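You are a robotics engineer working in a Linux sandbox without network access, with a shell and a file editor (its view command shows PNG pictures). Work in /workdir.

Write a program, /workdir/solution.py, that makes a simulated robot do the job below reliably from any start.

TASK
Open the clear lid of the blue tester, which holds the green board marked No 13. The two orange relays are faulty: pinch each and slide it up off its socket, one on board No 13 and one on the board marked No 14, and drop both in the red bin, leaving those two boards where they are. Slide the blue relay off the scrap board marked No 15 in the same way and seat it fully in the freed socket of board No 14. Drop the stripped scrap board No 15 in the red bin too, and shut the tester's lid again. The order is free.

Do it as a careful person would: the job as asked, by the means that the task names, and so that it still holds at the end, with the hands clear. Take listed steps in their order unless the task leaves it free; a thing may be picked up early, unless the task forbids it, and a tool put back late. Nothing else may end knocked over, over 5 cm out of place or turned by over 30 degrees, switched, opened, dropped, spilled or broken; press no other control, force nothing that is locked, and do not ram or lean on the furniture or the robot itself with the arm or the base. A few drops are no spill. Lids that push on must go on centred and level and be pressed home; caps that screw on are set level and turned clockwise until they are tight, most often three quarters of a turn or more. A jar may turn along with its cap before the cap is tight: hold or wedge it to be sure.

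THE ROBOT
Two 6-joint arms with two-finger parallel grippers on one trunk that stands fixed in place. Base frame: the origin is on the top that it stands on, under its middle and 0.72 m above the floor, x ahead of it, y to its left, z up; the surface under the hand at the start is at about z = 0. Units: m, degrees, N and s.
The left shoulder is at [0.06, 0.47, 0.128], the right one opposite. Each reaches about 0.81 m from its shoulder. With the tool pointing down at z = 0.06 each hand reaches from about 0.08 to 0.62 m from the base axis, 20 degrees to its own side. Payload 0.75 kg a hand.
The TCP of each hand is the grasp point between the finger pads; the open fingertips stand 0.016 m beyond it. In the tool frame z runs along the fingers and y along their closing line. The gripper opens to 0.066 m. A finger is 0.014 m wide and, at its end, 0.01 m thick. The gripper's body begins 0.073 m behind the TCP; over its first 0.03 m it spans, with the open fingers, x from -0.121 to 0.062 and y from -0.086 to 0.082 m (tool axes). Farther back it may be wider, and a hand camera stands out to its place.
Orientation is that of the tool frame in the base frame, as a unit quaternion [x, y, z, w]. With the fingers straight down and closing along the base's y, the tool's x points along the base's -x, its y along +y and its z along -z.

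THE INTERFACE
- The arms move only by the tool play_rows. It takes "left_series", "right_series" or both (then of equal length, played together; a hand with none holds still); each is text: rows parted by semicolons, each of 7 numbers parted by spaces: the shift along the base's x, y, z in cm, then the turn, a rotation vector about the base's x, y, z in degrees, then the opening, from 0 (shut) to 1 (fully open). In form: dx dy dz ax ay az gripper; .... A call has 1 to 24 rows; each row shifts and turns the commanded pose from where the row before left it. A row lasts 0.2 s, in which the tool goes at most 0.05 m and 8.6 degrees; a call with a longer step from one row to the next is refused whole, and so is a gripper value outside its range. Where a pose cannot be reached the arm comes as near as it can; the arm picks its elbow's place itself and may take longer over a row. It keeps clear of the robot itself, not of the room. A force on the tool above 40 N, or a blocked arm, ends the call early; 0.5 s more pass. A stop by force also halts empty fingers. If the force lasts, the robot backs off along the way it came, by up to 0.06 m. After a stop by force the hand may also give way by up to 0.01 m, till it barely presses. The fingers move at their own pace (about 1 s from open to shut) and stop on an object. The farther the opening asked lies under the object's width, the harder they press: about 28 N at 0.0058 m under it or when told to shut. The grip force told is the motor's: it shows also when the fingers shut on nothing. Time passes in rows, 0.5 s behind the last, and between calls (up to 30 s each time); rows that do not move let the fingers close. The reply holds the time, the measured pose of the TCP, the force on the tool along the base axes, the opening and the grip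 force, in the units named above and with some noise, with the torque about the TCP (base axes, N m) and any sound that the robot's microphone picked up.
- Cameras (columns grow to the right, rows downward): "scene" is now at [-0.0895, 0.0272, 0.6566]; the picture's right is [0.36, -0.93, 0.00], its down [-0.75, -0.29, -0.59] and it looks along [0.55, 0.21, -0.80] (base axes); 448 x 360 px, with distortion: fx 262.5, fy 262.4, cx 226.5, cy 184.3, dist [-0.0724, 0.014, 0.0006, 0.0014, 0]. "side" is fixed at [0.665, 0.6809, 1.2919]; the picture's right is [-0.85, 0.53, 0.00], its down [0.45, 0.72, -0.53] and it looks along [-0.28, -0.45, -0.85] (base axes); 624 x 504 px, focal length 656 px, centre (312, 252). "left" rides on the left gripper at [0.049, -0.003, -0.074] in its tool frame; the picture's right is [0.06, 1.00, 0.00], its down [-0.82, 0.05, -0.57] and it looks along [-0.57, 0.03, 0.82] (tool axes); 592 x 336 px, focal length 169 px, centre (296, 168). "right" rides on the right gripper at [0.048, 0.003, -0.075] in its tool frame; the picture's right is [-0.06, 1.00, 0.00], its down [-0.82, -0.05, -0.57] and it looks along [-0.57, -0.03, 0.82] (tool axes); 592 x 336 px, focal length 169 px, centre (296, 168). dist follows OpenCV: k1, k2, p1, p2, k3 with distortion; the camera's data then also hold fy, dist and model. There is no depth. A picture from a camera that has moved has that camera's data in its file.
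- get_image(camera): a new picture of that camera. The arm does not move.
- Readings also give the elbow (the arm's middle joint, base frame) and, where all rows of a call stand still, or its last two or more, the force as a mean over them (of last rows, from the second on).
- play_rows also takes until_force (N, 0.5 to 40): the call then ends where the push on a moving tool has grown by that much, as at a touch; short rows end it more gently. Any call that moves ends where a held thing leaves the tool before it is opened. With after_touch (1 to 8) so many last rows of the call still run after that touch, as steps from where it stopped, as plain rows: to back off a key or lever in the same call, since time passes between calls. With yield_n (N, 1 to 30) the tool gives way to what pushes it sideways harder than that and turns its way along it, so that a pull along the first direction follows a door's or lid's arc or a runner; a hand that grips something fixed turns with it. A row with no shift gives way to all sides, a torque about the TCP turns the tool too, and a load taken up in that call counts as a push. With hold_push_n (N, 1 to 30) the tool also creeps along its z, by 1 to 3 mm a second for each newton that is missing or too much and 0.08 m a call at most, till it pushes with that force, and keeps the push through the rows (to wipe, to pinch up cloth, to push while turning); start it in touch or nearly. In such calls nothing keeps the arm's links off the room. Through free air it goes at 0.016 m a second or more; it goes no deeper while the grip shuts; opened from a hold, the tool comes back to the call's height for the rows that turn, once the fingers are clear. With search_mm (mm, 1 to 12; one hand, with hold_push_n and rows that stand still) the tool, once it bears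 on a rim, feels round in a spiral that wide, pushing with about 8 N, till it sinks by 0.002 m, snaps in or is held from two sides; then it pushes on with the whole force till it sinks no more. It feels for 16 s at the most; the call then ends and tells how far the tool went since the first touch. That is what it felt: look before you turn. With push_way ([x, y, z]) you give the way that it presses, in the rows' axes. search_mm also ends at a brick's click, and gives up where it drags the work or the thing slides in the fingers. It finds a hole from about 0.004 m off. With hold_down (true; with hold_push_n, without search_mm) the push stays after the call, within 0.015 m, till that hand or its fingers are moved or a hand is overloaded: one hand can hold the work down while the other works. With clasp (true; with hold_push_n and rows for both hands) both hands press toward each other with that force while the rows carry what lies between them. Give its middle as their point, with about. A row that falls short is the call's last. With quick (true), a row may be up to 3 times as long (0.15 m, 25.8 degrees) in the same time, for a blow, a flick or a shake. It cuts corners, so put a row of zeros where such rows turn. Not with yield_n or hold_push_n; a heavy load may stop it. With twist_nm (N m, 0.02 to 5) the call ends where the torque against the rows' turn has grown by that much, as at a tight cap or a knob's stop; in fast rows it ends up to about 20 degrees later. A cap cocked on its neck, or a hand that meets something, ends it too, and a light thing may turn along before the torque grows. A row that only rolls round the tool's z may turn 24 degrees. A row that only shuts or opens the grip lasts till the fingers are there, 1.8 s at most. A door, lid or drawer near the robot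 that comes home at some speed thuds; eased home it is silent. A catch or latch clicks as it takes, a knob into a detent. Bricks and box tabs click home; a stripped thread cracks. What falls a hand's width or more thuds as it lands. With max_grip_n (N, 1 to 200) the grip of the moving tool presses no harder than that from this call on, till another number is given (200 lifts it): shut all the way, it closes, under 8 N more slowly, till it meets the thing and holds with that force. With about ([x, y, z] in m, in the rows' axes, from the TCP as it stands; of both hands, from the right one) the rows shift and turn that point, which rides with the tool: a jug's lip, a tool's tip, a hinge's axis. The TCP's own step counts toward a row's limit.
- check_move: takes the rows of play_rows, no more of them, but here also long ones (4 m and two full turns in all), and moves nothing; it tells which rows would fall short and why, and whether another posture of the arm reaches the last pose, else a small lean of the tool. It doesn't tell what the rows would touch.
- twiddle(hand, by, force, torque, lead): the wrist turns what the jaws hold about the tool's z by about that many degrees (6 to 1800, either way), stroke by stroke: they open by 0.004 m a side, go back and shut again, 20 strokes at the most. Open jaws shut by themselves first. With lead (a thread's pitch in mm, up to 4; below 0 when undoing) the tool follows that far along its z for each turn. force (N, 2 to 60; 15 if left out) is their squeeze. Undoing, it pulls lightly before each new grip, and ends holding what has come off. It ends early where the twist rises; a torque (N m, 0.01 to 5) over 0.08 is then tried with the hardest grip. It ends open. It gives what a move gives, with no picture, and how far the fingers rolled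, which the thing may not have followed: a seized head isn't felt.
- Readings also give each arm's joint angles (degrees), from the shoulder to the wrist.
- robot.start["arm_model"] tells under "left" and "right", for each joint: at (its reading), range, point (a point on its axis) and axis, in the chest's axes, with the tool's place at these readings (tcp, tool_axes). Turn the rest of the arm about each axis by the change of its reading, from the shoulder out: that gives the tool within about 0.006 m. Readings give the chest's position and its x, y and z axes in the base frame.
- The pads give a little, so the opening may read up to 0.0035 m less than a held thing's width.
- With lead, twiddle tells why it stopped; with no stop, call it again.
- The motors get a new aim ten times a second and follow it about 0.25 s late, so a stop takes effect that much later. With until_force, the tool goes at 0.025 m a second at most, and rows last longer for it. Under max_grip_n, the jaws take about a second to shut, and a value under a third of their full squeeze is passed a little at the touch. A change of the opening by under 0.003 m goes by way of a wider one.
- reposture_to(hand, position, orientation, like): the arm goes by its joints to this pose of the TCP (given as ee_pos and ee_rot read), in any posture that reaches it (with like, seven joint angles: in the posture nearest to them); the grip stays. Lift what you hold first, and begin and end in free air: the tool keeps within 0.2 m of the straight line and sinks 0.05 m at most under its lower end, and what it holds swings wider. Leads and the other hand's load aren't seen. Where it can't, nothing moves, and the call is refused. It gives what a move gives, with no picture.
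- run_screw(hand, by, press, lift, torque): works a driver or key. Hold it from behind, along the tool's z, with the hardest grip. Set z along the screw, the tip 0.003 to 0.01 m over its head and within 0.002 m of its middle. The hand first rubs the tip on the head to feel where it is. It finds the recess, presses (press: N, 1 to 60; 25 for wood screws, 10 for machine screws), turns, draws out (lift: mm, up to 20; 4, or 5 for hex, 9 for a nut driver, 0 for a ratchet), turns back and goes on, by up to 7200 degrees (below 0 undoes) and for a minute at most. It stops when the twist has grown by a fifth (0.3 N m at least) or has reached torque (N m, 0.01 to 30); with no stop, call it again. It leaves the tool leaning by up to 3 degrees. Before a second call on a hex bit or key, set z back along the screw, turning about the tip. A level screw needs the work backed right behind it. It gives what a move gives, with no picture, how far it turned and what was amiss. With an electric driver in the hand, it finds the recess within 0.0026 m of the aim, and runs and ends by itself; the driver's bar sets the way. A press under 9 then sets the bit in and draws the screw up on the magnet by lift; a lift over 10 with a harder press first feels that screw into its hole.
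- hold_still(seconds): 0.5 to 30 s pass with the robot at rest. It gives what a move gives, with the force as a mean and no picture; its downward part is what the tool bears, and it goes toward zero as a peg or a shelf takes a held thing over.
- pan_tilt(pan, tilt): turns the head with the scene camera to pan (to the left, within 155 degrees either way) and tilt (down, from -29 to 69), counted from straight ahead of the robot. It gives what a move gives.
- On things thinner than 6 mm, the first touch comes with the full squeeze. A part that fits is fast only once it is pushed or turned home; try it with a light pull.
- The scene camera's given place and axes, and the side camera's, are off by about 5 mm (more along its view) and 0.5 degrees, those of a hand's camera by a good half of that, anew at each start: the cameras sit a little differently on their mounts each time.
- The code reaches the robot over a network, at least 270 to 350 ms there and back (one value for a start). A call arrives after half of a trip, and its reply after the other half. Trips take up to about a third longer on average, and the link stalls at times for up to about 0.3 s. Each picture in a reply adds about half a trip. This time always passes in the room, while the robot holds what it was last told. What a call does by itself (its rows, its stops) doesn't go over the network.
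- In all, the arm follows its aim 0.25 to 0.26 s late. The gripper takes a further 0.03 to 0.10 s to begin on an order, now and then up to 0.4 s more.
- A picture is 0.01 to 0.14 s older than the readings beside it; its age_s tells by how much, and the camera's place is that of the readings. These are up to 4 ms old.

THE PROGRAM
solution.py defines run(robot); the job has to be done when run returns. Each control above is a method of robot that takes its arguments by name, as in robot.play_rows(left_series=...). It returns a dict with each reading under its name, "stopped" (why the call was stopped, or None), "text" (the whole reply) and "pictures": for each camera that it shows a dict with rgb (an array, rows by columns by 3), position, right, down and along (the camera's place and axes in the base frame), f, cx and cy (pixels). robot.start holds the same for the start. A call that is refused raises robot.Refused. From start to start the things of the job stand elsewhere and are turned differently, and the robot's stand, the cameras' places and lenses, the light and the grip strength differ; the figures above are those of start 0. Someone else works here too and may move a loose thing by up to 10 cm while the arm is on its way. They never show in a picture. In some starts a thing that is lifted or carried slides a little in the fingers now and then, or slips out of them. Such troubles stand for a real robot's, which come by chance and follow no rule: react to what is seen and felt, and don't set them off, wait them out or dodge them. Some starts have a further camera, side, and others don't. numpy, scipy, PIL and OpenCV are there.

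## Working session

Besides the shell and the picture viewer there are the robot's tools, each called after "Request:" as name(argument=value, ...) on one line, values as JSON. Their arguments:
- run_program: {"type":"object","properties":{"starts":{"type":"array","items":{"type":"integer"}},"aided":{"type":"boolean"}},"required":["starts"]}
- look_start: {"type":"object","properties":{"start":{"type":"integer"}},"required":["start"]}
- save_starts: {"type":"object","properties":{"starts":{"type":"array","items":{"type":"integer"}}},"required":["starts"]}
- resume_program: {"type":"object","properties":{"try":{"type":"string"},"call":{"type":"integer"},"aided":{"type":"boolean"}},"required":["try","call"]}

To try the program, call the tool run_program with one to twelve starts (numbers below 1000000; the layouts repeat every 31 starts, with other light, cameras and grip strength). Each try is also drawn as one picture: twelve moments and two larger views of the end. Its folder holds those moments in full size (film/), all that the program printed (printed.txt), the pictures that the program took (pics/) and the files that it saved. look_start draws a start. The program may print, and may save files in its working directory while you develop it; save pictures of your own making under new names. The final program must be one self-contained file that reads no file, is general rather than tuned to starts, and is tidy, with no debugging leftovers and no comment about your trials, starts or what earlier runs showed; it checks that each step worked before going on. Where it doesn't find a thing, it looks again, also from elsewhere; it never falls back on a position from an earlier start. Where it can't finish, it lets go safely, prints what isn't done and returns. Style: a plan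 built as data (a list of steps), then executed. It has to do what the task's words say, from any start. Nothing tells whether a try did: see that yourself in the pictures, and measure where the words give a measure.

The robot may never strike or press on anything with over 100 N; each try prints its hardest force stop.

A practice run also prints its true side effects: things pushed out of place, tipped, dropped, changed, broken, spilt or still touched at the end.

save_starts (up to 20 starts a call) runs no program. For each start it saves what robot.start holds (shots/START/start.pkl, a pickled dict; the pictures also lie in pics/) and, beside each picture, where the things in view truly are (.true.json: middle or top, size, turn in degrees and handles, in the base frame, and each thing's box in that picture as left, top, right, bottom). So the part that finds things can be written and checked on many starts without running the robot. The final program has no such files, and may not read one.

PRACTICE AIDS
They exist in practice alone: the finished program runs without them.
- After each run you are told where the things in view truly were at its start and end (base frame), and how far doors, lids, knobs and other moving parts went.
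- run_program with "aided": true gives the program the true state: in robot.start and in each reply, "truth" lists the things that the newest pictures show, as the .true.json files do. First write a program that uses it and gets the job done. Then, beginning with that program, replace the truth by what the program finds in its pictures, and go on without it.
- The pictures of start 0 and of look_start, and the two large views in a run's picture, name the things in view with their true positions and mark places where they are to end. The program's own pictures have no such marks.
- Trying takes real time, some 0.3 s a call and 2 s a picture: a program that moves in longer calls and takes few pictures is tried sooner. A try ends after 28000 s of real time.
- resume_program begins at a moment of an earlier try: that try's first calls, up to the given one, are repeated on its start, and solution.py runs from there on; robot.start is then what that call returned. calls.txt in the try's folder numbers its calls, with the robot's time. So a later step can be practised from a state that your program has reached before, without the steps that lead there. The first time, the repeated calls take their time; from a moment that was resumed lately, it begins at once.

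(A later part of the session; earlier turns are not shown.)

View /workdir/runs/007_start0/film.png

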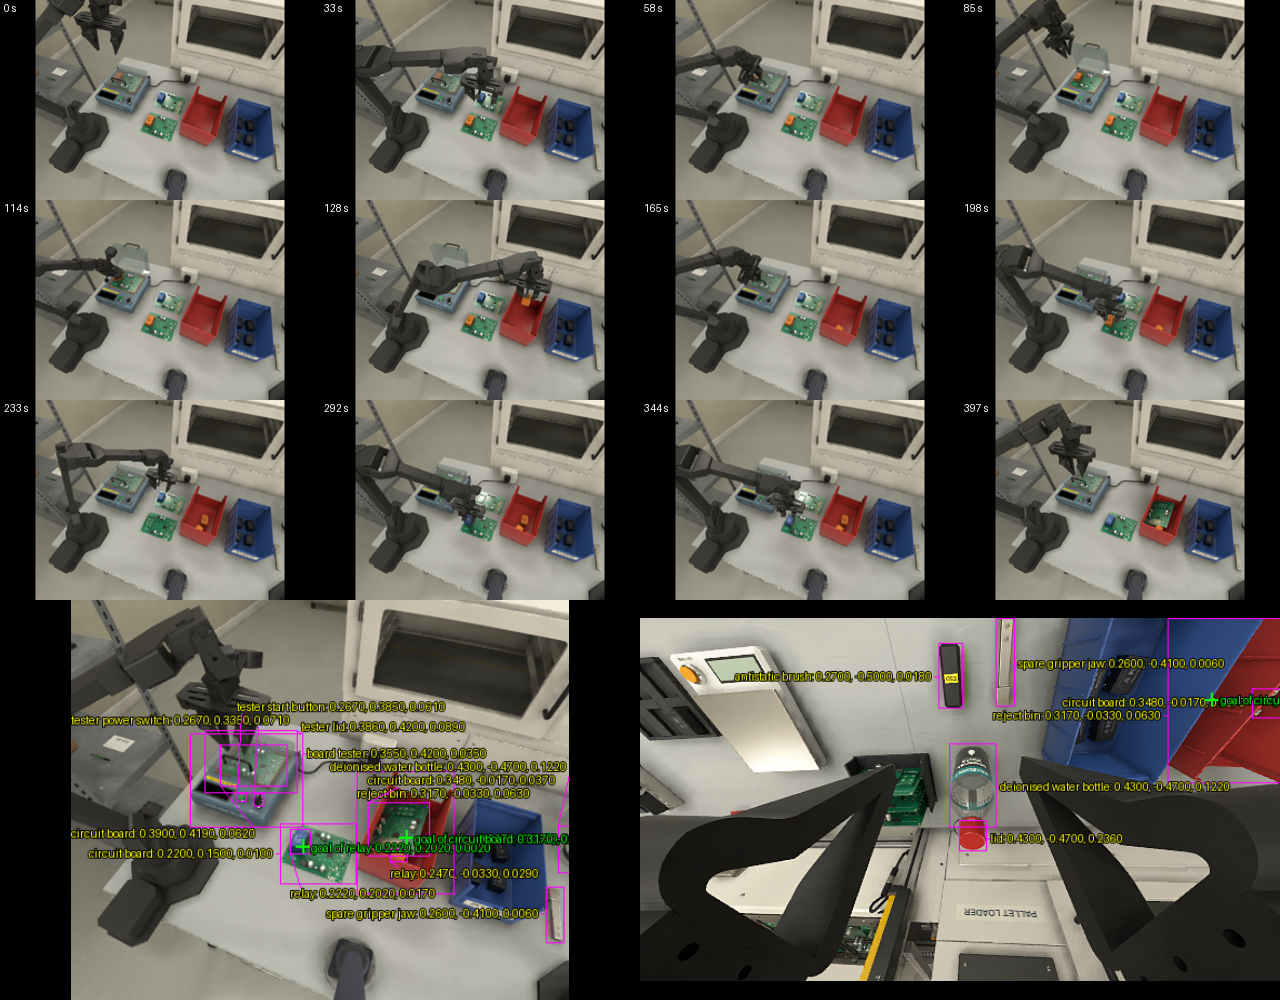

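```bash
cd /workdir; head -n 150 runs/007_start0/printed.txt | sed 's/array//g; s/ op \([0-9.]*\) \[.*/ op \1/' | cut -c1-150
```

```text
find the boards
   t4 #3 to [241.8 341.9 380.1] err [-0.1  0.   0.1] [ 0.  0. -0.] op 65.7
   t8 #5 to [360. 430. 210.] err [ 0.8 -0.7 -0.7] [-0.1  0.2  0.2] op 65.7
   t24 #7 to [225.  135.  207.7] err [ 0.1 -0.1  2.8] [-0.1 -0.3  0.1] op 65.7
   t33 #9 to [225.  135.  210.7] err [ 0.1  0.3 -0.5] [-0.   0.1 -0. ] op 65.7
   t36 #11 to [355.  150.  206.2] err [-0.8  0.1 -0.7] [-0.  -0.2 -0.3] op 65.7
      mount [ 44.8  -3.4 -76. ] 0.6013986013986014
open the tester's lid
   t49 #14 to [321.7 418.5 279.4] err [-1.5  0.8  1.7] [-0.1 -0.4 -0.3] op 65.7
   t53 #16 to [305.1 419.  191.2] err [-2.4  0.  -0.8] [-0.4  0.2  0.2] op 23.5
      #17 sight 13 72 (([10.7, -1.1,  6.7]), ([ 0.4, -2.2,  0.3])) 
      lid -0.5 0.38700756
   t57 #18 to [325.5 416.1 135.3] err [-1.6 -0.  -0. ] [-0.   0.  -0.2] op 23.5
   t67 #21 to [505.4 412.4 224.3] err [-0.8  5.7 -1.1] [ 0.5  0.2 -0.5] op 7.7
   t70 #22 to [521.6 412.1 219.9] err [ 1.6  6.4 -1.9] [ 0.5 -0.  -0.1] op 7.7
   t74 #24 to [528.9 411.9 279.4] err [ 2.9 -2.7 -8.1] [-0.   1.   0.1] op 23.9
   t76 #25 to [528.9 411.9 279.4] err [ 3.9 -0.4 -9.6] [0.6 0.7 0.3] op 23.9
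      #26 sight 13 64 (([ 2. , 12.3, -2.4]), ([-0.6, -0.3, -1.6])) 
   t80 #27 to [529.5 422.6 278. ] err [ 2.6 -1.2 -6.2] [-0.3  0.7 -0.1] op 23.9
      #28 sight 13 59 (([ 0.2,  0.1, -0.2]), ([ 0.2, -0.4, -0. ])) 
      lid 84.0 0.74070716
   t85 #29 to [326.8 431.8 282. ] err [-1.4  0.2  1.6] [-0.2 -0.7 -0.1] op 23.9
drop the relay of board No 13 in the bin
   t92 #31 to [355.8 482.4 134.8] err [ 2.8 -1.1  0.9] [-0.3  0.  -0.2] op 55.9
      #32 sight 13 70 (([ 1.7, -2.3,  2.1]), ([ 1.7, -0.9,  3.2])) 
   t96 #33 to [372.9 475.7 109.2] err [ 0.3 -0.9  1.1] [-0.1 -0.1 -0.4] op 55.9
      #34 sight 13 61 (([-1.3,  0.3, -1.1]), ([0.1, 0.4, 0.1])) 
   t100 #35 to [386.  476.   87.5] err [ 2.  -0.7  1.5] [-0.1 -0.4 -0.2] op 55.9
   t102 #36 to [386.  476.   87.5] err [-1.7 -0.7 -1.6] [-0.1  0.4  0. ] op 55.9
   t104 #37 to [386.  476.   87.5] err [1.  0.7 1.2] [ 0.4 -0.3 -0. ] op 55.9
   t106 #38 to [386.  476.   87.5] err [-0.8  0.4  0. ] [ 0.   0.4 -0. ] op 55.9
      #40 sight 13 52 (([-0.1,  0.1,  0.5]), ([ 0.3, -0.1,  0.1])) 
   t111 #41 to [386.6 475.4  92.2] err [ 0.2 -0.1 -1.3] [ 0.1  0.1 -0.1] op 31.0
   t113 #42 to [386.6 475.4  96.2] err [ 0.4 -1.3  1.2] [-0.  -0.3 -0.4] op 31.0
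   t116 #43 to [386.6 475.4 102.2] err [-0.3  0.4 -0.9] [-0.  -0.   0.1] op 31.0
   t119 #44 to [352.6 476.1 150.9] err [0.1 0.  1.5] [ 0.4 -0.1 -0.1] op 31.0
      #45 sight 13 61 (([-0.6, -4.8, -0.8]), ([-0.6,  0. , -0.9])) 
   t128 #47 to [324.9 -27.4 191.8] err [-0.8  2.3 -2.9] [ 0.5 -0.3 -0.2] op 31.0
      bin watch 0.7068965517241379 [0.1 0.3]
      bin measure 0.41025641025641024 [-22.4  -9.1  -2.2] [ 0.1  0.2 -4.2]
   t132 #50 to [303.1 -36.7 114.6] err [-2.3 -1.1 -4.8] [ 0.5 -0.  -0.4] op 31.0
   t136 #52 to [303.1 -36.7 189.6] err [  1.8  -1.  -16.3] [1.3 0.6 0. ] op 45.9
      bin measure 0.7948717948717948 [10.9  0.7 -9.5] [-0.8  2.1  1.3]
shut the tester's lid
   t142 #54 to [325.8 420.5 272.6] err [-2.4  0.5  2.8] [ 0.2 -0.5  0.3] op 45.9
   t146 #56 to [530.4 419.4 268.4] err [-0.6  0.7  3.2] [ 0.  -0.3  0. ] op 23.8
      #57 sight 13 61 (([6.8, 3.7, 3.9]), ([-0.3, -1.1, -2.7])) 
      lid 83.5 0.75367683
   t151 #58 to [523.8 418.3 215.9] err [-0.3 -0.3 -0.3] [ 0.1 -0.   0.1] op 23.8
   t160 #61 to [333.2 428.2 144.1] err [  1.1 -11.4   4.8] [-1.9 -0.5  0.4] op 7.6
   t164 #62 to [325.6 428.6 129.2] err [  0.4 -10.9   4.5] [-1.8 -0.5  0.1] op 7.7
   t169 #64 to [311.8 429.4 191. ] err [-0.6  2.8  0.3] [ 0.5 -0.3 -0.3] op 23.8
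   t171 #65 to [311.8 429.4 191. ] err [-0.2  0.5  0.9] [ 0.  -0.1  0.1] op 23.8
      #66 sight 13 61 (([ -0.8, -11. ,   3.9]), ([ 0.3, -0.2,  1.6])) 
   t174 #67 to [310.5 415.4 194.7] err [-0.2  0.1  1.3] [ 0.6 -0.1 -0.4] op 23.8
      #68 sight 13 71 (([-1.5, -0.4, -1.2]), ([-0.2,  0.4, -0.1])) 
      lid -0.5 0.51643384
   t179 #69 to [326.7 415.2 282.3] err [ 0.4  0.2 -2.6] [-0.3  0.3  0.1] op 23.8
drop the relay of board No 14 in the bin
   t186 #71 to [214.  202.4  88.9] err [1.9 0.3 0.6] [-0.1  0.1 -0.1] op 55.5
      #72 sight 14 73 (([ 5.1, -3.2, -1.4]), ([0.2, 1.3, 1.3])) 
   t190 #73 to [220.  199.   52.6] err [ 1.6 -0.  -0.3] [ 0.   0.  -0.1] op 55.5
      #74 sight 14 61 (([1.7, 0.4, 0.3]), ([ 0.1, -0.1,  0.3])) 
   t194 #75 to [221.3 199.4  27.9] err [0.7 0.1 1.3] [ 0.1 -0.1  0. ] op 55.5
   t196 #76 to [221.3 199.4  27.9] err [ 0.2  0.8 -0.9] [ 0.1 -0.1  0. ] op 55.5
   t198 #77 to [221.3 199.4  27.9] err [ 2.1 -2.6  2.4] [-0.4 -0.2  0. ] op 55.5
   t199 #78 to [221.3 199.4  27.9] err [ 0.8  0.3 -0.1] [-0.  0.  0.] op 55.5
      #80 sight 14 47 (([0.8, 0.9, 0.5]), ([ 0.1, -0.2,  0.2])) 
   t205 #81 to [221.9 199.9  31.2] err [ 0.7  0.3 -1.9] [0.2 0.3 0.1] op 30.8
   t207 #82 to [221.9 199.9  35.2] err [ 0.2  1.9 -3.6] [ 0.6  0.1 -0. ] op 30.8
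   t210 #83 to [221.9 199.9  41.2] err [-0.3 -0.4 -1.3] [0.2 0.1 0.1] op 30.8
   t212 #84 to [221.7 199.4  64.9] err [-0.6  0.8 -0.4] [-0.1  0.1 -0. ] op 30.8
      #85 sight 14 65 (([-1.5, -0.1, -0.6]), ([-0.2,  0.3, -0.2])) 
      bin watch 0.66 [-1.3  0.2]
   t219 #87 to [320.5 -33.5 189.2] err [0.1 2.5 0.6] [0.  0.2 0.1] op 30.8
      bin watch 0.75 [-0.9  0.1]
      bin measure 0.45 [-0.5 -4.2 -0.1] [ 0.   0.  -0.2]
   t222 #90 to [320.  -37.8 114.1] err [ 0.4  0.7 -4.4] [0.4 0.2 0.3] op 30.8
   t226 #92 to [320.  -37.8 189.1] err [ -2.7  -1.1 -12.1] [ 1.1  0.5 -0.2] op 45.9
      bin measure 0.8378378378378378 [ 1.4  4.  -6.5] [0.4 0.7 0.4]
seat the blue relay on board No 14
   t233 #95 to [381.5 200.4  81.3] err [0.9 1.8 4.9] [-0.3 -0.1  0.2] op 56.2
      #96 sight 15 62 (([ 4.5, -2.7,  8.4]), ([-1.3, -1.3,  1.2])) 
   t237 #97 to [382.9 199.8  53.6] err [ 2.1  0.1 -1.3] [ 0.1 -0.   0.4] op 56.2
   t239 #98 to [382.9 199.8  53.6] err [1.2 0.8 0.6] [-0.2 -0.   0.1] op 56.2
      #99 sight 15 52 (([1.1, 0.4, 0.3]), ([ 0.2, -0.2,  0.3])) 
   t242 #100 to [383.6 200.   29. ] err [ 0.  -0.7 -1.3] [ 0.   0.1 -0.2] op 56.2
   t244 #101 to [383.6 200.   29. ] err [ 0.   0.6 -0.7] [0.  0.1 0.1] op 56.2
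      #103 sight 15 40 (([0.5, 0.6, 0.4]), ([ 0.1, -0.1,  0.2])) 
   t250 #104 to [383.5 200.7  31.7] err [ 0.2 -0.1  1.1] [-0.1 -0.  -0.1] op 30.9
   t252 #105 to [383.5 200.7  35.7] err [ 0.1 -0.8  0.3] [-0.1 -0.  -0.1] op 30.9
   t254 #106 to [383.5 200.7  41.7] err [ 0.2  0.1 -0.2] [ 0.2 -0.1  0.5] op 30.9
   t256 #107 to [383.7 200.7  66.5] err [-0.2 -0.   0.7] [ 0.1 -0.  -0.2] op 30.9
      #108 sight 15 59 (([-1.3, -0.7, -0.6]), ([-0.2,  0.2, -0.4])) 
   t261 #109 to [220.4 200.4  62.9] err [0.3 0.3 3.3] [-0.4 -0.2 -0.1] op 30.9
      #110 sight 14 68 (([-0.6,  1.1, -1.5]), ([0.7, 0.6, 0. ])) 
      relay 0.72 [ 1.   0.4 -2.5] [0.2 1.1 0.1]
      foot 0.02 [ 1.4  0.1 36.6] 1.4005081720337293
   t266 #111 to [219.2 200.4  49.5] err [-0.4 -0.  -0.8] [-0.1  0.1  0.1] op 30.9
      #112 sight 14 62 (([0.1, 0.1, 0.2]), ([ 0.1, -0. ,  0.1])) 
      relay 0.8 [-0.1  0.1  0.4] [0.4 0.7 0.2]
      foot 0.02 [-0.7  0.1 19.6] 0.7186360933581701
      #113 sight 14 62 (([0. , 0.1, 0. ]), ([ 0., -0.,  0.])) 
      relay 0.79 [-0.   0.   0.1] [ 0.2 -0.1  0. ]
      foot 0.0085 [-0.6  0.1 19.8] 0.673189043734014
   t271 #114 to [219.1 200.6  37.8] err [ 0.8  0.2 -0.1] [ 0.3 -0.   0.1] op 30.9
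   t273 #115 to [219.1 200.6  37.8] err [-0.5 -1.1  2. ] [-0.4 -0.2  0.1] op 30.9
   t275 #116 to [219.1 200.6  37.8] err [ 0.6  0.  -0.4] [ 0.1 -0.   0.2] op 30.9
   t277 #117 to [219.1 200.6  37.8] err [ 0.6 -0.2  1.2] [-0.2 -0.1  0.2] op 30.9
   t278 #118 to [219.1 200.6  37.8] err [1.  0.3 1.4] [-0.2 -0.2 -0.2] op 30.9
      #119 sight 14 56 (([ 0.7,  0.4, -0.2]), ([ 0.1, -0.1,  0.1])) 
      relay 0.79 [ 0.1 -0.2 -0.1] [-0.2  0.4 -0.6]
      foot 0.0085 [ 0.  -0.7  9.7] 1.009005044685478
   t282 #120 to [219.5 201.2  37.7] err [-0.5  0.5 -0.8] [ 0.2  0.4 -0.2] op 30.9
   t283 #121 to [219.5 201.2  37.7] err [-0.1 -0.1  0.1] [-0.  -0.1  0.3] op 30.9
      #122 sight 14 59 (([-0.2,  0.2,  0. ]), ([0.1, 0.1, 0. ])) 
      relay 0.79 [-0.   0.1 -0.2] [-0.3 -0.2  0.5]
      foot 0.0085 [-0.  -0.4  8.2] 0.7435423664821847
   t287 #123 to [219.4 201.1  38. ] err [-1.2  0.7 -0.5] [0.1 0.2 0. ] op 30.9
   t289 #124 to [219.4 201.1  38. ] err [-0.7  0.8 -0.4] [0.1 0.  0. ] op 30.9
   t290 #125 to [219.4 201.1  38. ] err [-0.2  0.9 -0.2] [ 0.1  0.  -0.1] op 30.9
   t292 #126 to [219.4 201.1  38. ] err [ 0.3 -0.4  0.6] [-0.1 -0.1 -0.1] op 30.9
   t294 #127 to [219.4 201.1  38. ] err [-1.4  0.8 -0.8] [0.3 0.1 0.2] op 30.9
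      #128 sight 14 55 (([-0.1,  0. ,  0. ]), ([-0.1,  0. , -0. ])) 
      relay 0.73 [0.1 0.  0.1] [-0.1 -0.   0.1]
      foot 0.0085 [-1.4  1.2  8. ] 1.4672696011816395
   t298 #129 to [219.2 201.2  37.9] err [ 0.4 -1.9  0.2] [-0.4 -0.  -0.1] op 30.9
   t300 #130 to [219.2 201.2  37.9] err [ 0.3 -0.8 -0.3] [-0.1 -0.4 -0.1] op 30.9
   t301 #131 to [219.2 201.2  37.9] err [ 0.4 -1.1  0.3] [-0.2 -0.  -0.1] op 30.9
   t303 #132 to [219.2 201.2  37.9] err [-0.4 -0.3  0.9] [-0.2 -0.  -0.2] op 30.9
   t305 #133 to [219.2 201.2  37.9] err [ 0.4 -1.1  0.8] [ 0.1 -0.2 -0.1] op 30.9
      #134 sight 14 55 (([-0.1, -0.1,  0.1]), ([ 0. , -0.1, -0. ])) 
      relay 0.81 [-0.1 -0.1  0.2] [ 0.4  0.3 -0.6]
      foot 0.0085 [ 0.1 -0.9  9.5] 1.1569611223060314
   t309 #135 to [219.2 201.3  37.8] err [ 0.5 -0.4  0.8] [-0.1  0.3  0.3] op 30.9
   t311 #136 to [219.2 201.3  37.8] err [-0.4 -0.3  0.3] [ 0.  -0.2  0.1] op 30.9
   t312 #137 to [219.2 201.3  37.8] err [-0.4 -0.2  0.3] [ 0.   0.  -0.6] op 30.9
   t314 #138 to [219.2 201.3  37.8] err [ 0.6  0.4 -0.3] [-0.1  0.  -0.1] op 30.9
   t316 #139 to [219.2 201.3  37.8] err [-0.2  0.2 -0. ] [-0.1  0.1 -0.1] op 30.9
      #140 sight 14 56 (([ 0.3, -0.1, -0.1]), ([-0., -0.,  0.])) 
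      relay 0.79 [-0.   0.2 -0.1] [-0.2 -0.1  0.7]
      foot 0.0085 [-0.7  0.6  8.6] 0.911411005160026
   t320 #141 to [219.5 200.9  37.8] err [-0.2  0.8 -0.2] [-0.1  0.   0. ] op 30.9
   t322 #142 to [219.5 200.9  37.8] err [-0.3 -0.2 -0.5] [ 0.1 -0.2  0.4] op 30.9
   t324 #143 to [219.5 200.9  37.8] err [ 0.  -0.8  0.2] [-0.1  0.   0.2] op 30.9
   t325 #144 to [219.5 200.9  37.8] err [-0.6  0.1 -0.1] [-0.2  0.1  0. ] op 30.9
   t327 #145 to [219.5 200.9  37.8] err [0.2 0.5 0.5] [ 0.  -0.  -0.2] op 30.9
   t330 #146 to [219.5 200.9  32.3] err [ 0.8 -0.1 -0.3] [0.  0.1 0.2] op 30.9
   t332 #147 to [219.5 200.9  26.3] err [ 1.4 -0.8  1.8] [-0.2 -0.1  0.2] op 30.9
      #148 sight 14 50 (([ 0.6, -0.3,  0.2]), ([ 0.1, -0. , -0. ])) 
```

```bash
cd /workdir; ls; ls src tools runs; wc -l src/*; cat tools/build.sh; cat src/a_head.py
```

```text
body.py
explib.py
explib2.py
pics
runs
shots
solution.py
src
start0
tools
view
runs:
003_start0
004_start0
005_start0
006_start0
006_start1
006_start3
007_start0

src:
a_head.py
b_vision.py
c_arm.py
d_job.py
z_dev.py

tools:
ba.py
build.sh
dots.py
fing.py
fing2.py
geo.py
kin.py
m.py
mont.py
pick.py
sol.py
summ.py
t1.py
t2.py
t3.py
t4.py
t5.py
tb.py
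tr.py
ts.py
   57 src/a_head.py
  323 src/b_vision.py
  143 src/c_arm.py
  328 src/d_job.py
   25 src/z_dev.py
  876 total
#!/bin/bash
cd /workdir; cat src/[a-y]_*.py > solution.py; cp solution.py tools/sol.py
if [ -n "$1" ]; then cat "$1" >> solution.py; fi
"""Relay repair at the tester bench, done with the left arm.

Lengths are in metres, angles in degrees and poses are 4x4 matrices in the base frame. The scene
camera tells roughly where things lie; the hand camera measures each one just before it is touched.
"""
import itertools

import cv2
import numpy as np
from scipy.ndimage import map_coordinates
from scipy.spatial import cKDTree
from scipy.spatial.transform import Rotation

# Shapes. A board's frame lies under its middle, with y along it toward the relay's socket.
BOARD_HALF = np.array([0.059, 0.079])
BOARD_TOP = 0.0016
BOARD_DOTS = 0.001 * np.array([
    (-34.3, 58.4), (-41.2, 45.8), (1.8, 24.7), (37.2, 22.9), (34.5, 21.5), (-25.4, 20.9),
    (26.5, 19.1), (-31.6, 16.4), (0.4, 15.5), (-17.4, 14.6), (22.1, 14.0), (-11.8, 12.3),
    (-53.9, 12.0), (15.2, 11.6), (36.1, 11.1), (-6.2, 5.6), (-6.9, 2.3), (10.9, -0.2),
    (-10.5, -0.6), (17.1, -0.7), (5.3, -7.6), (-19.5, -9.4), (-11.6, -9.5), (-53.0, -9.7),
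    (22.1, -10.7), (15.3, -11.2), (3.8, -12.5), (-0.8, -16.6), (8.8, -17.3), (-51.3, -17.7),
    (-26.0, -18.6), (-3.0, -20.0), (23.6, -22.5), (16.0, -24.6), (42.3, -29.1), (30.4, -30.9),
    (-19.2, -31.0), (14.0, -32.1), (25.2, -32.7), (-16.7, -34.1), (32.7, -34.3), (41.6, -34.3),
    (29.1, -39.1), (-18.6, -39.7), (-50.7, -39.8), (12.2, -40.2), (-26.0, -41.5), (-10.5, -41.7),
    (21.9, -41.8), (-35.2, -42.1), (47.7, -45.1), (-1.1, -45.7), (-50.2, -47.4), (-25.6, -49.7),
    (-37.4, -50.3), (14.8, -50.3), (4.6, -50.9), (-14.5, -51.4), (24.7, -51.7), (40.9, -52.2),
    (-47.6, -56.3), (26.7, -61.0), (35.0, -61.8), (17.4, -62.4), (-3.9, -62.8), (-35.8, -63.6),
    (42.7, -64.3), (-28.3, -64.7), (-11.8, -66.5), (-53.9, -68.3), (26.5, -71.4), (-21.5, -71.8),
    (46.2, -72.3), (-35.4, -72.9), (-45.9, -74.1), (-3.3, -75.4), (-28.1, -75.4), (6.9, -76.0)])
BOARD_PADS = np.array([(-0.055, -0.075), (-0.055, 0.075), (0.055, -0.075), (0.055, 0.075)])
CORNERS = np.array(list(itertools.product((-1, 1), repeat=3)))
RELAY_HALF = np.array([0.025, 0.016, 0.015])
RELAY_SEAT = np.array([0.002, 0.052, 0.0166])
RELAY = [CORNERS * RELAY_HALF]
BIN_HALF, BIN_RIM = np.array([0.1175, 0.075]), 0.125
BIN = [CORNERS * half + middle for half, middle in (
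    ((0.1175, 0.075, 0.0325), (0, 0, 0.0325)), ((0.002, 0.075, 0.0625), (-0.1155, 0, 0.0625)),
    ((0.1175, 0.002, 0.0625), (0, -0.073, 0.0625)), ((0.1175, 0.002, 0.0625), (0, 0.073, 0.0625)))]
OPEN_FINGERS = [np.array([(0.0091, 0.033, 0.0155), (-0.0006, 0.033, 0.0153), (-0.006, 0.033, -0.0195),
                          (0.0145, 0.0475, -0.0095)]) * (1, side, 1) for side in (-1, 1)]

# The tester, in the frame of the board that it holds.
CRADLE_HEIGHT = 0.052
HINGE = np.array([0.081, 0.0, 0.012])
BAR, BAR_HALF = np.array([-0.063, 0.0, 0.080]), 0.03
LID_OPEN = 83

# How things are held.
PAD_MIDDLE = 0.004
CAPACITOR = np.array([-0.045, 0.004, 0.022])
TRAVEL_HEIGHT = 0.19

# The part of the bench within the left arm's reach, and places from which to search it.
WORK_MIDDLE, WORK_HALF = np.array([0.33, 0.25]), (0.25, 0.45)
LOOKOUTS = [(x, y) for y in (0.15, 0.3, 0.45, 0.0) for x in (0.22, 0.35)]
```

```bash
cd /workdir; cat src/b_vision.py
```

```text
# ---------------------------------------------------------------- geometry

inv = np.linalg.inv
norm = np.linalg.norm


def frame(shift=(0, 0, 0), turn=(0, 0, 0)):
    """The pose with this shift and this rotation vector."""
    pose = np.eye(4)
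    pose[:3, :3] = cv2.Rodrigues(np.radians(np.array(turn, float)))[0]
    pose[:3, 3] = shift
    return pose


def placed(pose, points):
    return np.asarray(points) @ pose[:3, :3].T + pose[:3, 3]


def turn_of(pose):
    return Rotation.from_matrix(pose[:3, :3]).as_rotvec(degrees=True)


def heading(pose):
    return np.degrees(np.arctan2(pose[1, 0], pose[0, 0]))


def moved(pose, shift):
    """The pose shifted along the base's axes."""
    return frame(shift) @ pose


def pointing(place, lean=0, spin=0):
    """A tool pose with the fingers down; lean tips the wrist toward +x and spin turns the jaws from y."""
    return frame(place, (0, lean, 0)) @ frame(turn=(0, 0, spin)) @ frame(turn=(0, 180, 0))


def backed(tool, distance):
    return tool @ frame((0, 0, -distance))


def tilt_of(pose):
    return np.degrees(np.arccos(np.clip(pose[2, 2], -1, 1)))


def at_height(points, z):
    return np.column_stack([points, np.full(len(points), z)])


# ---------------------------------------------------------------- vision

def blur(image, sigma):
    return cv2.GaussianBlur(image, (0, 0), sigma)


def tint(rgb, colour):
    """How strongly each pixel has this colour, whatever its brightness: above 0 where it has."""
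    r, g, b = np.moveaxis(rgb, -1, 0)
    excess = {"green": np.minimum(g - r, 2.5 * (g - b)) - 0.08 * g,
              "red": r - np.maximum(g, b) - 3 * np.abs(g - b) - 0.15 * r,
              "orange": np.minimum(r - g, 2 * (g - b)) - 0.25 * r,
              "blue": b - g - 0.22 * b}[colour]
    return excess / (rgb.max(-1) + 20)


class View:
    """A picture together with the pose of the camera that took it."""

    def __init__(self, picture):
        self.rgb = picture["rgb"].astype(np.float32)
        self.focal = np.array([picture["f"], picture.get("fy", picture["f"])])
        self.centre = np.array([picture["cx"], picture["cy"]]) - 0.5
        self.dist = np.array(picture.get("dist", np.zeros(5)), float)
        axes = np.column_stack([picture["right"], picture["down"], picture["along"]])
        self.camera = frame(picture["position"], Rotation.from_matrix(axes).as_rotvec(degrees=True))

    def project(self, points):
        """The pixels (column, row) at which these points show."""
        local = placed(inv(self.camera), points)
        x, y = np.moveaxis(local[..., :2] / np.maximum(local[..., 2:], 1e-3), -1, 0)
        if self.dist.any():
            k1, k2, p1, p2, k3 = self.dist
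            r = np.minimum(x * x + y * y, 2.5)
            gain = 1 + r * (k1 + r * (k2 + r * k3))
            x, y = (x * gain + 2 * p1 * x * y + p2 * (r + 2 * x * x),
                    y * gain + 2 * p2 * x * y + p1 * (r + 2 * y * y))
        return np.stack([x, y], -1) * self.focal + self.centre

    def on_level(self, pixel, z):
        """The point at height z that shows at this pixel."""
        lens = np.array([[self.focal[0], 0, self.centre[0]], [0, self.focal[1], self.centre[1]], [0, 0, 1]])
        ray = cv2.undistortPoints(np.array([[pixel]], float), lens, self.dist)
        ray = self.camera[:3, :3] @ np.append(ray, 1)
        return self.camera[:3, 3] + ray * (z - self.camera[2, 3]) / min(ray[2], -1e-3)

    def flat(self, plane, half, step):
        """The picture redrawn on a plane's xy, and the place in that plane of each cell."""
        cells = np.stack(np.meshgrid(*(np.arange(-h, h, step) for h in half), [0.0], indexing="ij"), -1)[:, :, 0]
        pixels = self.project(placed(plane, cells)).clip(-9, 9999).astype(np.float32)
        return cv2.remap(self.rgb, pixels, None, cv2.INTER_CUBIC).clip(0, 255), cells[..., :2]


def sample(image, pixels):
    return map_coordinates(image, [pixels[..., 1], pixels[..., 0]], order=1, cval=np.nan)


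def adjust(pose, misfit, spread, scale, first):
    """The pose that makes most of misfit(pose) small, held to the first guess by spread (m, degrees)."""
    def trial(x):
        return first @ frame(*(x * spread).reshape(2, 3))

    offset = inv(first) @ pose
    x = np.r_[offset[:3, 3], turn_of(offset)] / spread
    for _ in range(5):
        error = misfit(trial(x)) / scale
        slope = np.array([misfit(trial(x + 1e-3 * axis)) / scale - error for axis in np.eye(6)]) / 1e-3
        weighted = slope / (1 + error ** 2)
        x -= np.linalg.solve(weighted @ slope.T + np.eye(6), weighted @ error + x)
    return trial(x)


def bright_spots(image, cells, size):
    """Where round bright spots of this radius lie on green, strongest first."""
    step = cells[0, 1, 1] - cells[0, 0, 1]
    s = blur(image[..., 0], 0.7 * size / step) - blur(image[..., 0], 1.6 * size / step)
    around = blur(image, 4 * size / step)
    peak = (s == cv2.dilate(s, np.ones((7, 7)))) & (s > 1.5) & (around[..., 1] > around[..., 0] + 8)
    i, j = np.nonzero(np.pad(peak[1:-1, 1:-1], 1))
    gi, gj = (s[i + 1, j] - s[i - 1, j]) / 2, (s[i, j + 1] - s[i, j - 1]) / 2
    ii, jj = s[i + 1, j] + s[i - 1, j] - 2 * s[i, j], s[i, j + 1] + s[i, j - 1] - 2 * s[i, j]
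    ij = (s[i + 1, j + 1] + s[i - 1, j - 1] - s[i + 1, j - 1] - s[i - 1, j + 1]) / 4
    det = ii * jj - ij ** 2
    spots = cells[i, j] - step * np.column_stack([jj * gi - ij * gj, ii * gj - ij * gi]) / (det[:, None] + 1e-9)
    is_round = det > 0.15 * (ii + jj) ** 2
    return spots[is_round][np.argsort(-s[i, j][is_round])]


def likely_layings(spots, reach, turn):
    """The shifts, turns and scales that lay most of a board's dots on these spots."""
    weight = 1 / np.sqrt(cKDTree(spots).query_ball_point(spots, 0.006, return_length=True))
    edges = np.arange(-reach, reach, 0.0007)
    found = []
    for angle, scale in itertools.product(np.arange(-turn, turn + 1, 2.0), np.arange(0.92, 1.09, 0.027)):
        laid = scale * BOARD_DOTS @ frame(turn=(0, 0, angle))[:2, :2].T
        gaps = (spots[:, None] - laid).reshape(-1, 2)
        bins = ((gaps + reach) / 0.0007).astype(int)
        inside = (np.abs(gaps) < reach - 0.0007).all(1)
        votes = np.bincount(bins[inside] @ (len(edges), 1), np.repeat(weight, len(laid))[inside], len(edges) ** 2)
        votes = votes.reshape(len(edges), -1).astype(np.float32)
        votes = blur(votes, 1.2) - blur(votes, 5)
        i, j = np.unravel_index(votes.argmax(), votes.shape)
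        found.append((votes[i, j], edges[[i, j]] + 0.00035, angle, scale))
    return [laying[1:] for laying in sorted(found, key=lambda laying: -laying[0])[:4]]


def match_marks(view, board, first, groups, radii):
    """Fits the board's marks to the spots seen; gives its pose and the number of marks that agree."""
    for radius in radii:
        points, pixels = [], []
        for marks, seen in groups:
            if len(seen):
                marks = at_height(marks, BOARD_TOP)
                shown = view.project(placed(board, marks))
                size = norm(view.project(placed(board, marks + (0, radius, 0))) - shown, axis=1)
                gap, nearest = cKDTree(seen).query(shown)
                points.append(marks[gap < size])
                pixels.append(seen[nearest[gap < size]])
        points, pixels = np.concatenate(points), np.concatenate(pixels)
        if len(points) < 8:
            return board, 0
        board = adjust(board, lambda pose: (view.project(placed(pose, points)) - pixels).ravel(),
                       (0.05, 0.05, 0.01, 3, 3, 20), max(0.2, 300 * radius), first)
    return board, int((norm(view.project(placed(board, points)) - pixels, axis=1) < 0.45).sum())


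def fit_board(view, guess, reach=0.035, turn=12):
    """A board's pose from the dots and corner pads printed on it, or None."""
    def marks_seen(board, margin):
        top = board @ frame((0, 0, BOARD_TOP))
        image, cells = view.flat(top, BOARD_HALF + margin, 0.0003)
        dots, pads = bright_spots(image, cells, 0.00056)[:450], bright_spots(image, cells, 0.0016)[:60]
        return dots, [(marks, view.project(placed(top, at_height(spots, 0))))
                      for marks, spots in ((BOARD_DOTS, dots), (BOARD_PADS, pads))]

    dots, groups = marks_seen(guess, reach)
    if len(dots) < 20:
        return None
    fits = []
    for shift, angle, scale in likely_layings(dots, reach, turn):
        board = guess @ frame((*shift, 0), (0, 0, angle))
        board[:3, 3] += (view.camera[:3, 3] - board[:3, 3]) * (1 - 1 / scale)
        fits.append(match_marks(view, board, board, groups, (0.002, 0.002, 0.0014, 0.001)))
    board = max(fits, key=lambda fit: fit[1])[0]
    board, count = match_marks(view, board, board, marks_seen(board, 0.003)[1], (0.001, 0.001, 0.0006))
    fit_board.count = count
    return board if count >= 25 else None


def silhouette(view, shape, pose):
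    """The pixels that a shape (a list of convex solids) covers."""
    mask = np.zeros(view.rgb.shape[:2], np.uint8)
    for solid in shape:
        pixels = view.project(placed(pose, solid)).clip(-4000, 4000)
        cv2.fillConvexPoly(mask, cv2.convexHull(np.int32(16 * pixels)), 1, shift=4)
    return mask


def outline(view, shape, pose):
    """Points of a shape that lie on its outline in the picture, with the outward direction there."""
    points, normals = [], []
    for solid in shape:
        pixels = view.project(placed(pose, solid))
        ring = cv2.convexHull(pixels.astype(np.float32), returnPoints=False).ravel()
        for a, b in zip(ring, np.roll(ring, -1)):
            along = pixels[b] - pixels[a]
            shares = np.linspace(0.07, 0.93, min(40, int(norm(along) / 2.5)))
            points += [solid[a] + share * (solid[b] - solid[a]) for share in shares]
            normals += [np.array([along[1], -along[0]]) / (norm(along) + 1e-9)] * len(shares)
    points, normals = np.reshape(points, (-1, 3)), np.reshape(normals, (-1, 2))
    beyond = view.project(placed(pose, points)) + 2.5 * normals
    free = sample(silhouette(view, shape, pose).astype(float), beyond) < 0.1
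    return points[free], normals[free]


def fit_outline(view, score, shape, pose, spread, reaches):
    """Lays a shape's outline where score falls from 1 to 0; gives the pose and the share that fits."""
    first, share = pose, 0.0
    for reach in reaches:
        points, normals = outline(view, shape, pose)
        pixels = view.project(placed(pose, points))
        steps = np.arange(-reach - 1.5, reach + 1.6, 0.25)
        profile = sample(score, pixels[:, None] + steps[:, None] * normals[:, None])
        fall, steps = np.nan_to_num(profile[:, :-12] - profile[:, 12:]), steps[6:-6]
        if not len(points) or (fall.max(1) > 0.3).sum() < 12:
            return pose, 0.0
        best = (fall * (1 - 0.4 * np.abs(steps) / reach)).argmax(1)
        height = fall[np.arange(len(best)), best]
        weight = np.maximum(fall - height[:, None] / 2, 0) * (np.abs(steps - steps[best, None]) < 2.5) + 1e-9
        edge = (pixels * normals).sum(1) + weight @ steps / weight.sum(1)

        def misfit(trial):
            return ((view.project(placed(trial, points)) * normals).sum(1) - edge)[height > 0.3]

        pose = adjust(pose, misfit, spread, max(0.5, reach / 5), first)
        share = (np.abs(misfit(pose)) < 1).sum() / max(20, np.isfinite(profile).all(1).sum())
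    return pose, share


def coloured(view, colour, behind_arm=False):
    """A score that is 1 on this colour and 0 off it; unknown on the dark arm if that hides the thing."""
    score = np.clip(0.5 + tint(view.rgb, colour) / 0.25, 0, 1)
    if behind_arm:
        dark = (view.rgb.max(-1) < 100) & (np.ptp(view.rgb, axis=-1) < 22)
        score[cv2.dilate(dark.astype(np.uint8), np.ones((3, 3))) > 0] = np.nan
    return score


def overlap(view, score, shape, pose, patch):
    """How well a shape's silhouette and a patch of colour cover each other, from 0 to 1."""
    mask = (silhouette(view, shape, pose) > 0) & np.isfinite(score)
    return (mask & (score > 0.5)).sum() / max(1, (mask | patch).sum())


def patches(score, least):
    """The patches of at least so many pixels where score is high, largest first: (mask, middle)."""
    count, labels, stats, middles = cv2.connectedComponentsWithStats((score > 0.5).astype(np.uint8))
    order = sorted(range(1, count), key=lambda k: -stats[k, cv2.CC_STAT_AREA])
    return [(labels == k, middles[k]) for k in order if stats[k, cv2.CC_STAT_AREA] >= least]


FLAT = (0.1, 0.1, 1e-5, 1e-3, 1e-3, 40)


def find_bin(view):
    """The red bin's pose from a picture that shows most of it, or None."""
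    score = coloured(view, "red", behind_arm=True)
    for patch, middle in patches(score, 500)[:2]:
        guesses = [frame((*view.on_level(middle, 0.06)[:2], 0), (0, 0, yaw)) for yaw in range(0, 360, 30)]
        poses = [fit_outline(view, score, BIN, guess, FLAT, (16, 10, 6, 3, 2))[0] for guess in guesses]
        covers = [overlap(view, score, BIN, pose, patch) for pose in poses]
        find_bin.cover = max(covers)
        if max(covers) > 0.72:
            return poses[int(np.argmax(covers))]
    return None


def green_places(view, z):
    """Where boards seem to lie at height z, clearest first."""
    step = 0.005
    image, cells = view.flat(frame((*WORK_MIDDLE, z)), WORK_HALF, step)
    green = blur((tint(image, "green") > 0).astype(np.float32), 0.035 / step)
    peaks = (green == cv2.dilate(green, np.ones((17, 17)))) & (green > 0.2)
    return cells[peaks][np.argsort(-green[peaks])] + WORK_MIDDLE


def lid_pose(tester, angle):
    """The frame of the lid's handle bar when the lid stands at this angle."""
    return tester @ frame(HINGE, (0, angle, 0)) @ frame(BAR - HINGE)


def fit_lid(view, tester):
    """The lid's angle, from where its dark handle shows, or None."""
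    light = np.log(view.rgb.max(-1) + 10)
    along = np.linspace(-1, 1, 21)[:, None] * (0, BAR_HALF, 0)
    angles, contrasts = np.arange(-2, 88, 0.5), []
    for angle in angles:
        bar = placed(lid_pose(tester, angle), along)
        side = np.cross(bar[0] - bar[-1], bar - view.camera[:3, 3])
        side /= norm(side, axis=1, keepdims=True)
        left, right, *core = (sample(light, view.project(bar + side * shift))
                              for shift in (-0.0058, 0.0058, -0.0025, 0, 0.0025))
        contrasts.append(np.nan_to_num(np.minimum(left, right) - np.mean(core, 0)).clip(-0.3, 0.8).mean())
    fit_lid.contrast = max(contrasts)
    return angles[np.argmax(contrasts)] if max(contrasts) > 0.2 else None


def fit_mount(view, tool, brightness):
    """Where the hand camera truly sits on the tool, from the outline of the open fingers, or None."""
    darkness = 1 - np.clip((brightness - 50) / 90, 0, 1)
    seen, share = fit_outline(view, darkness, OPEN_FINGERS, tool, (0.005, 0.005, 0.004, 0.01, 0.01, 0.01),
                              (14, 8, 4, 2, 2))
    fit_mount.share = share
    return inv(seen) @ view.camera if share > 0.45 else None
```

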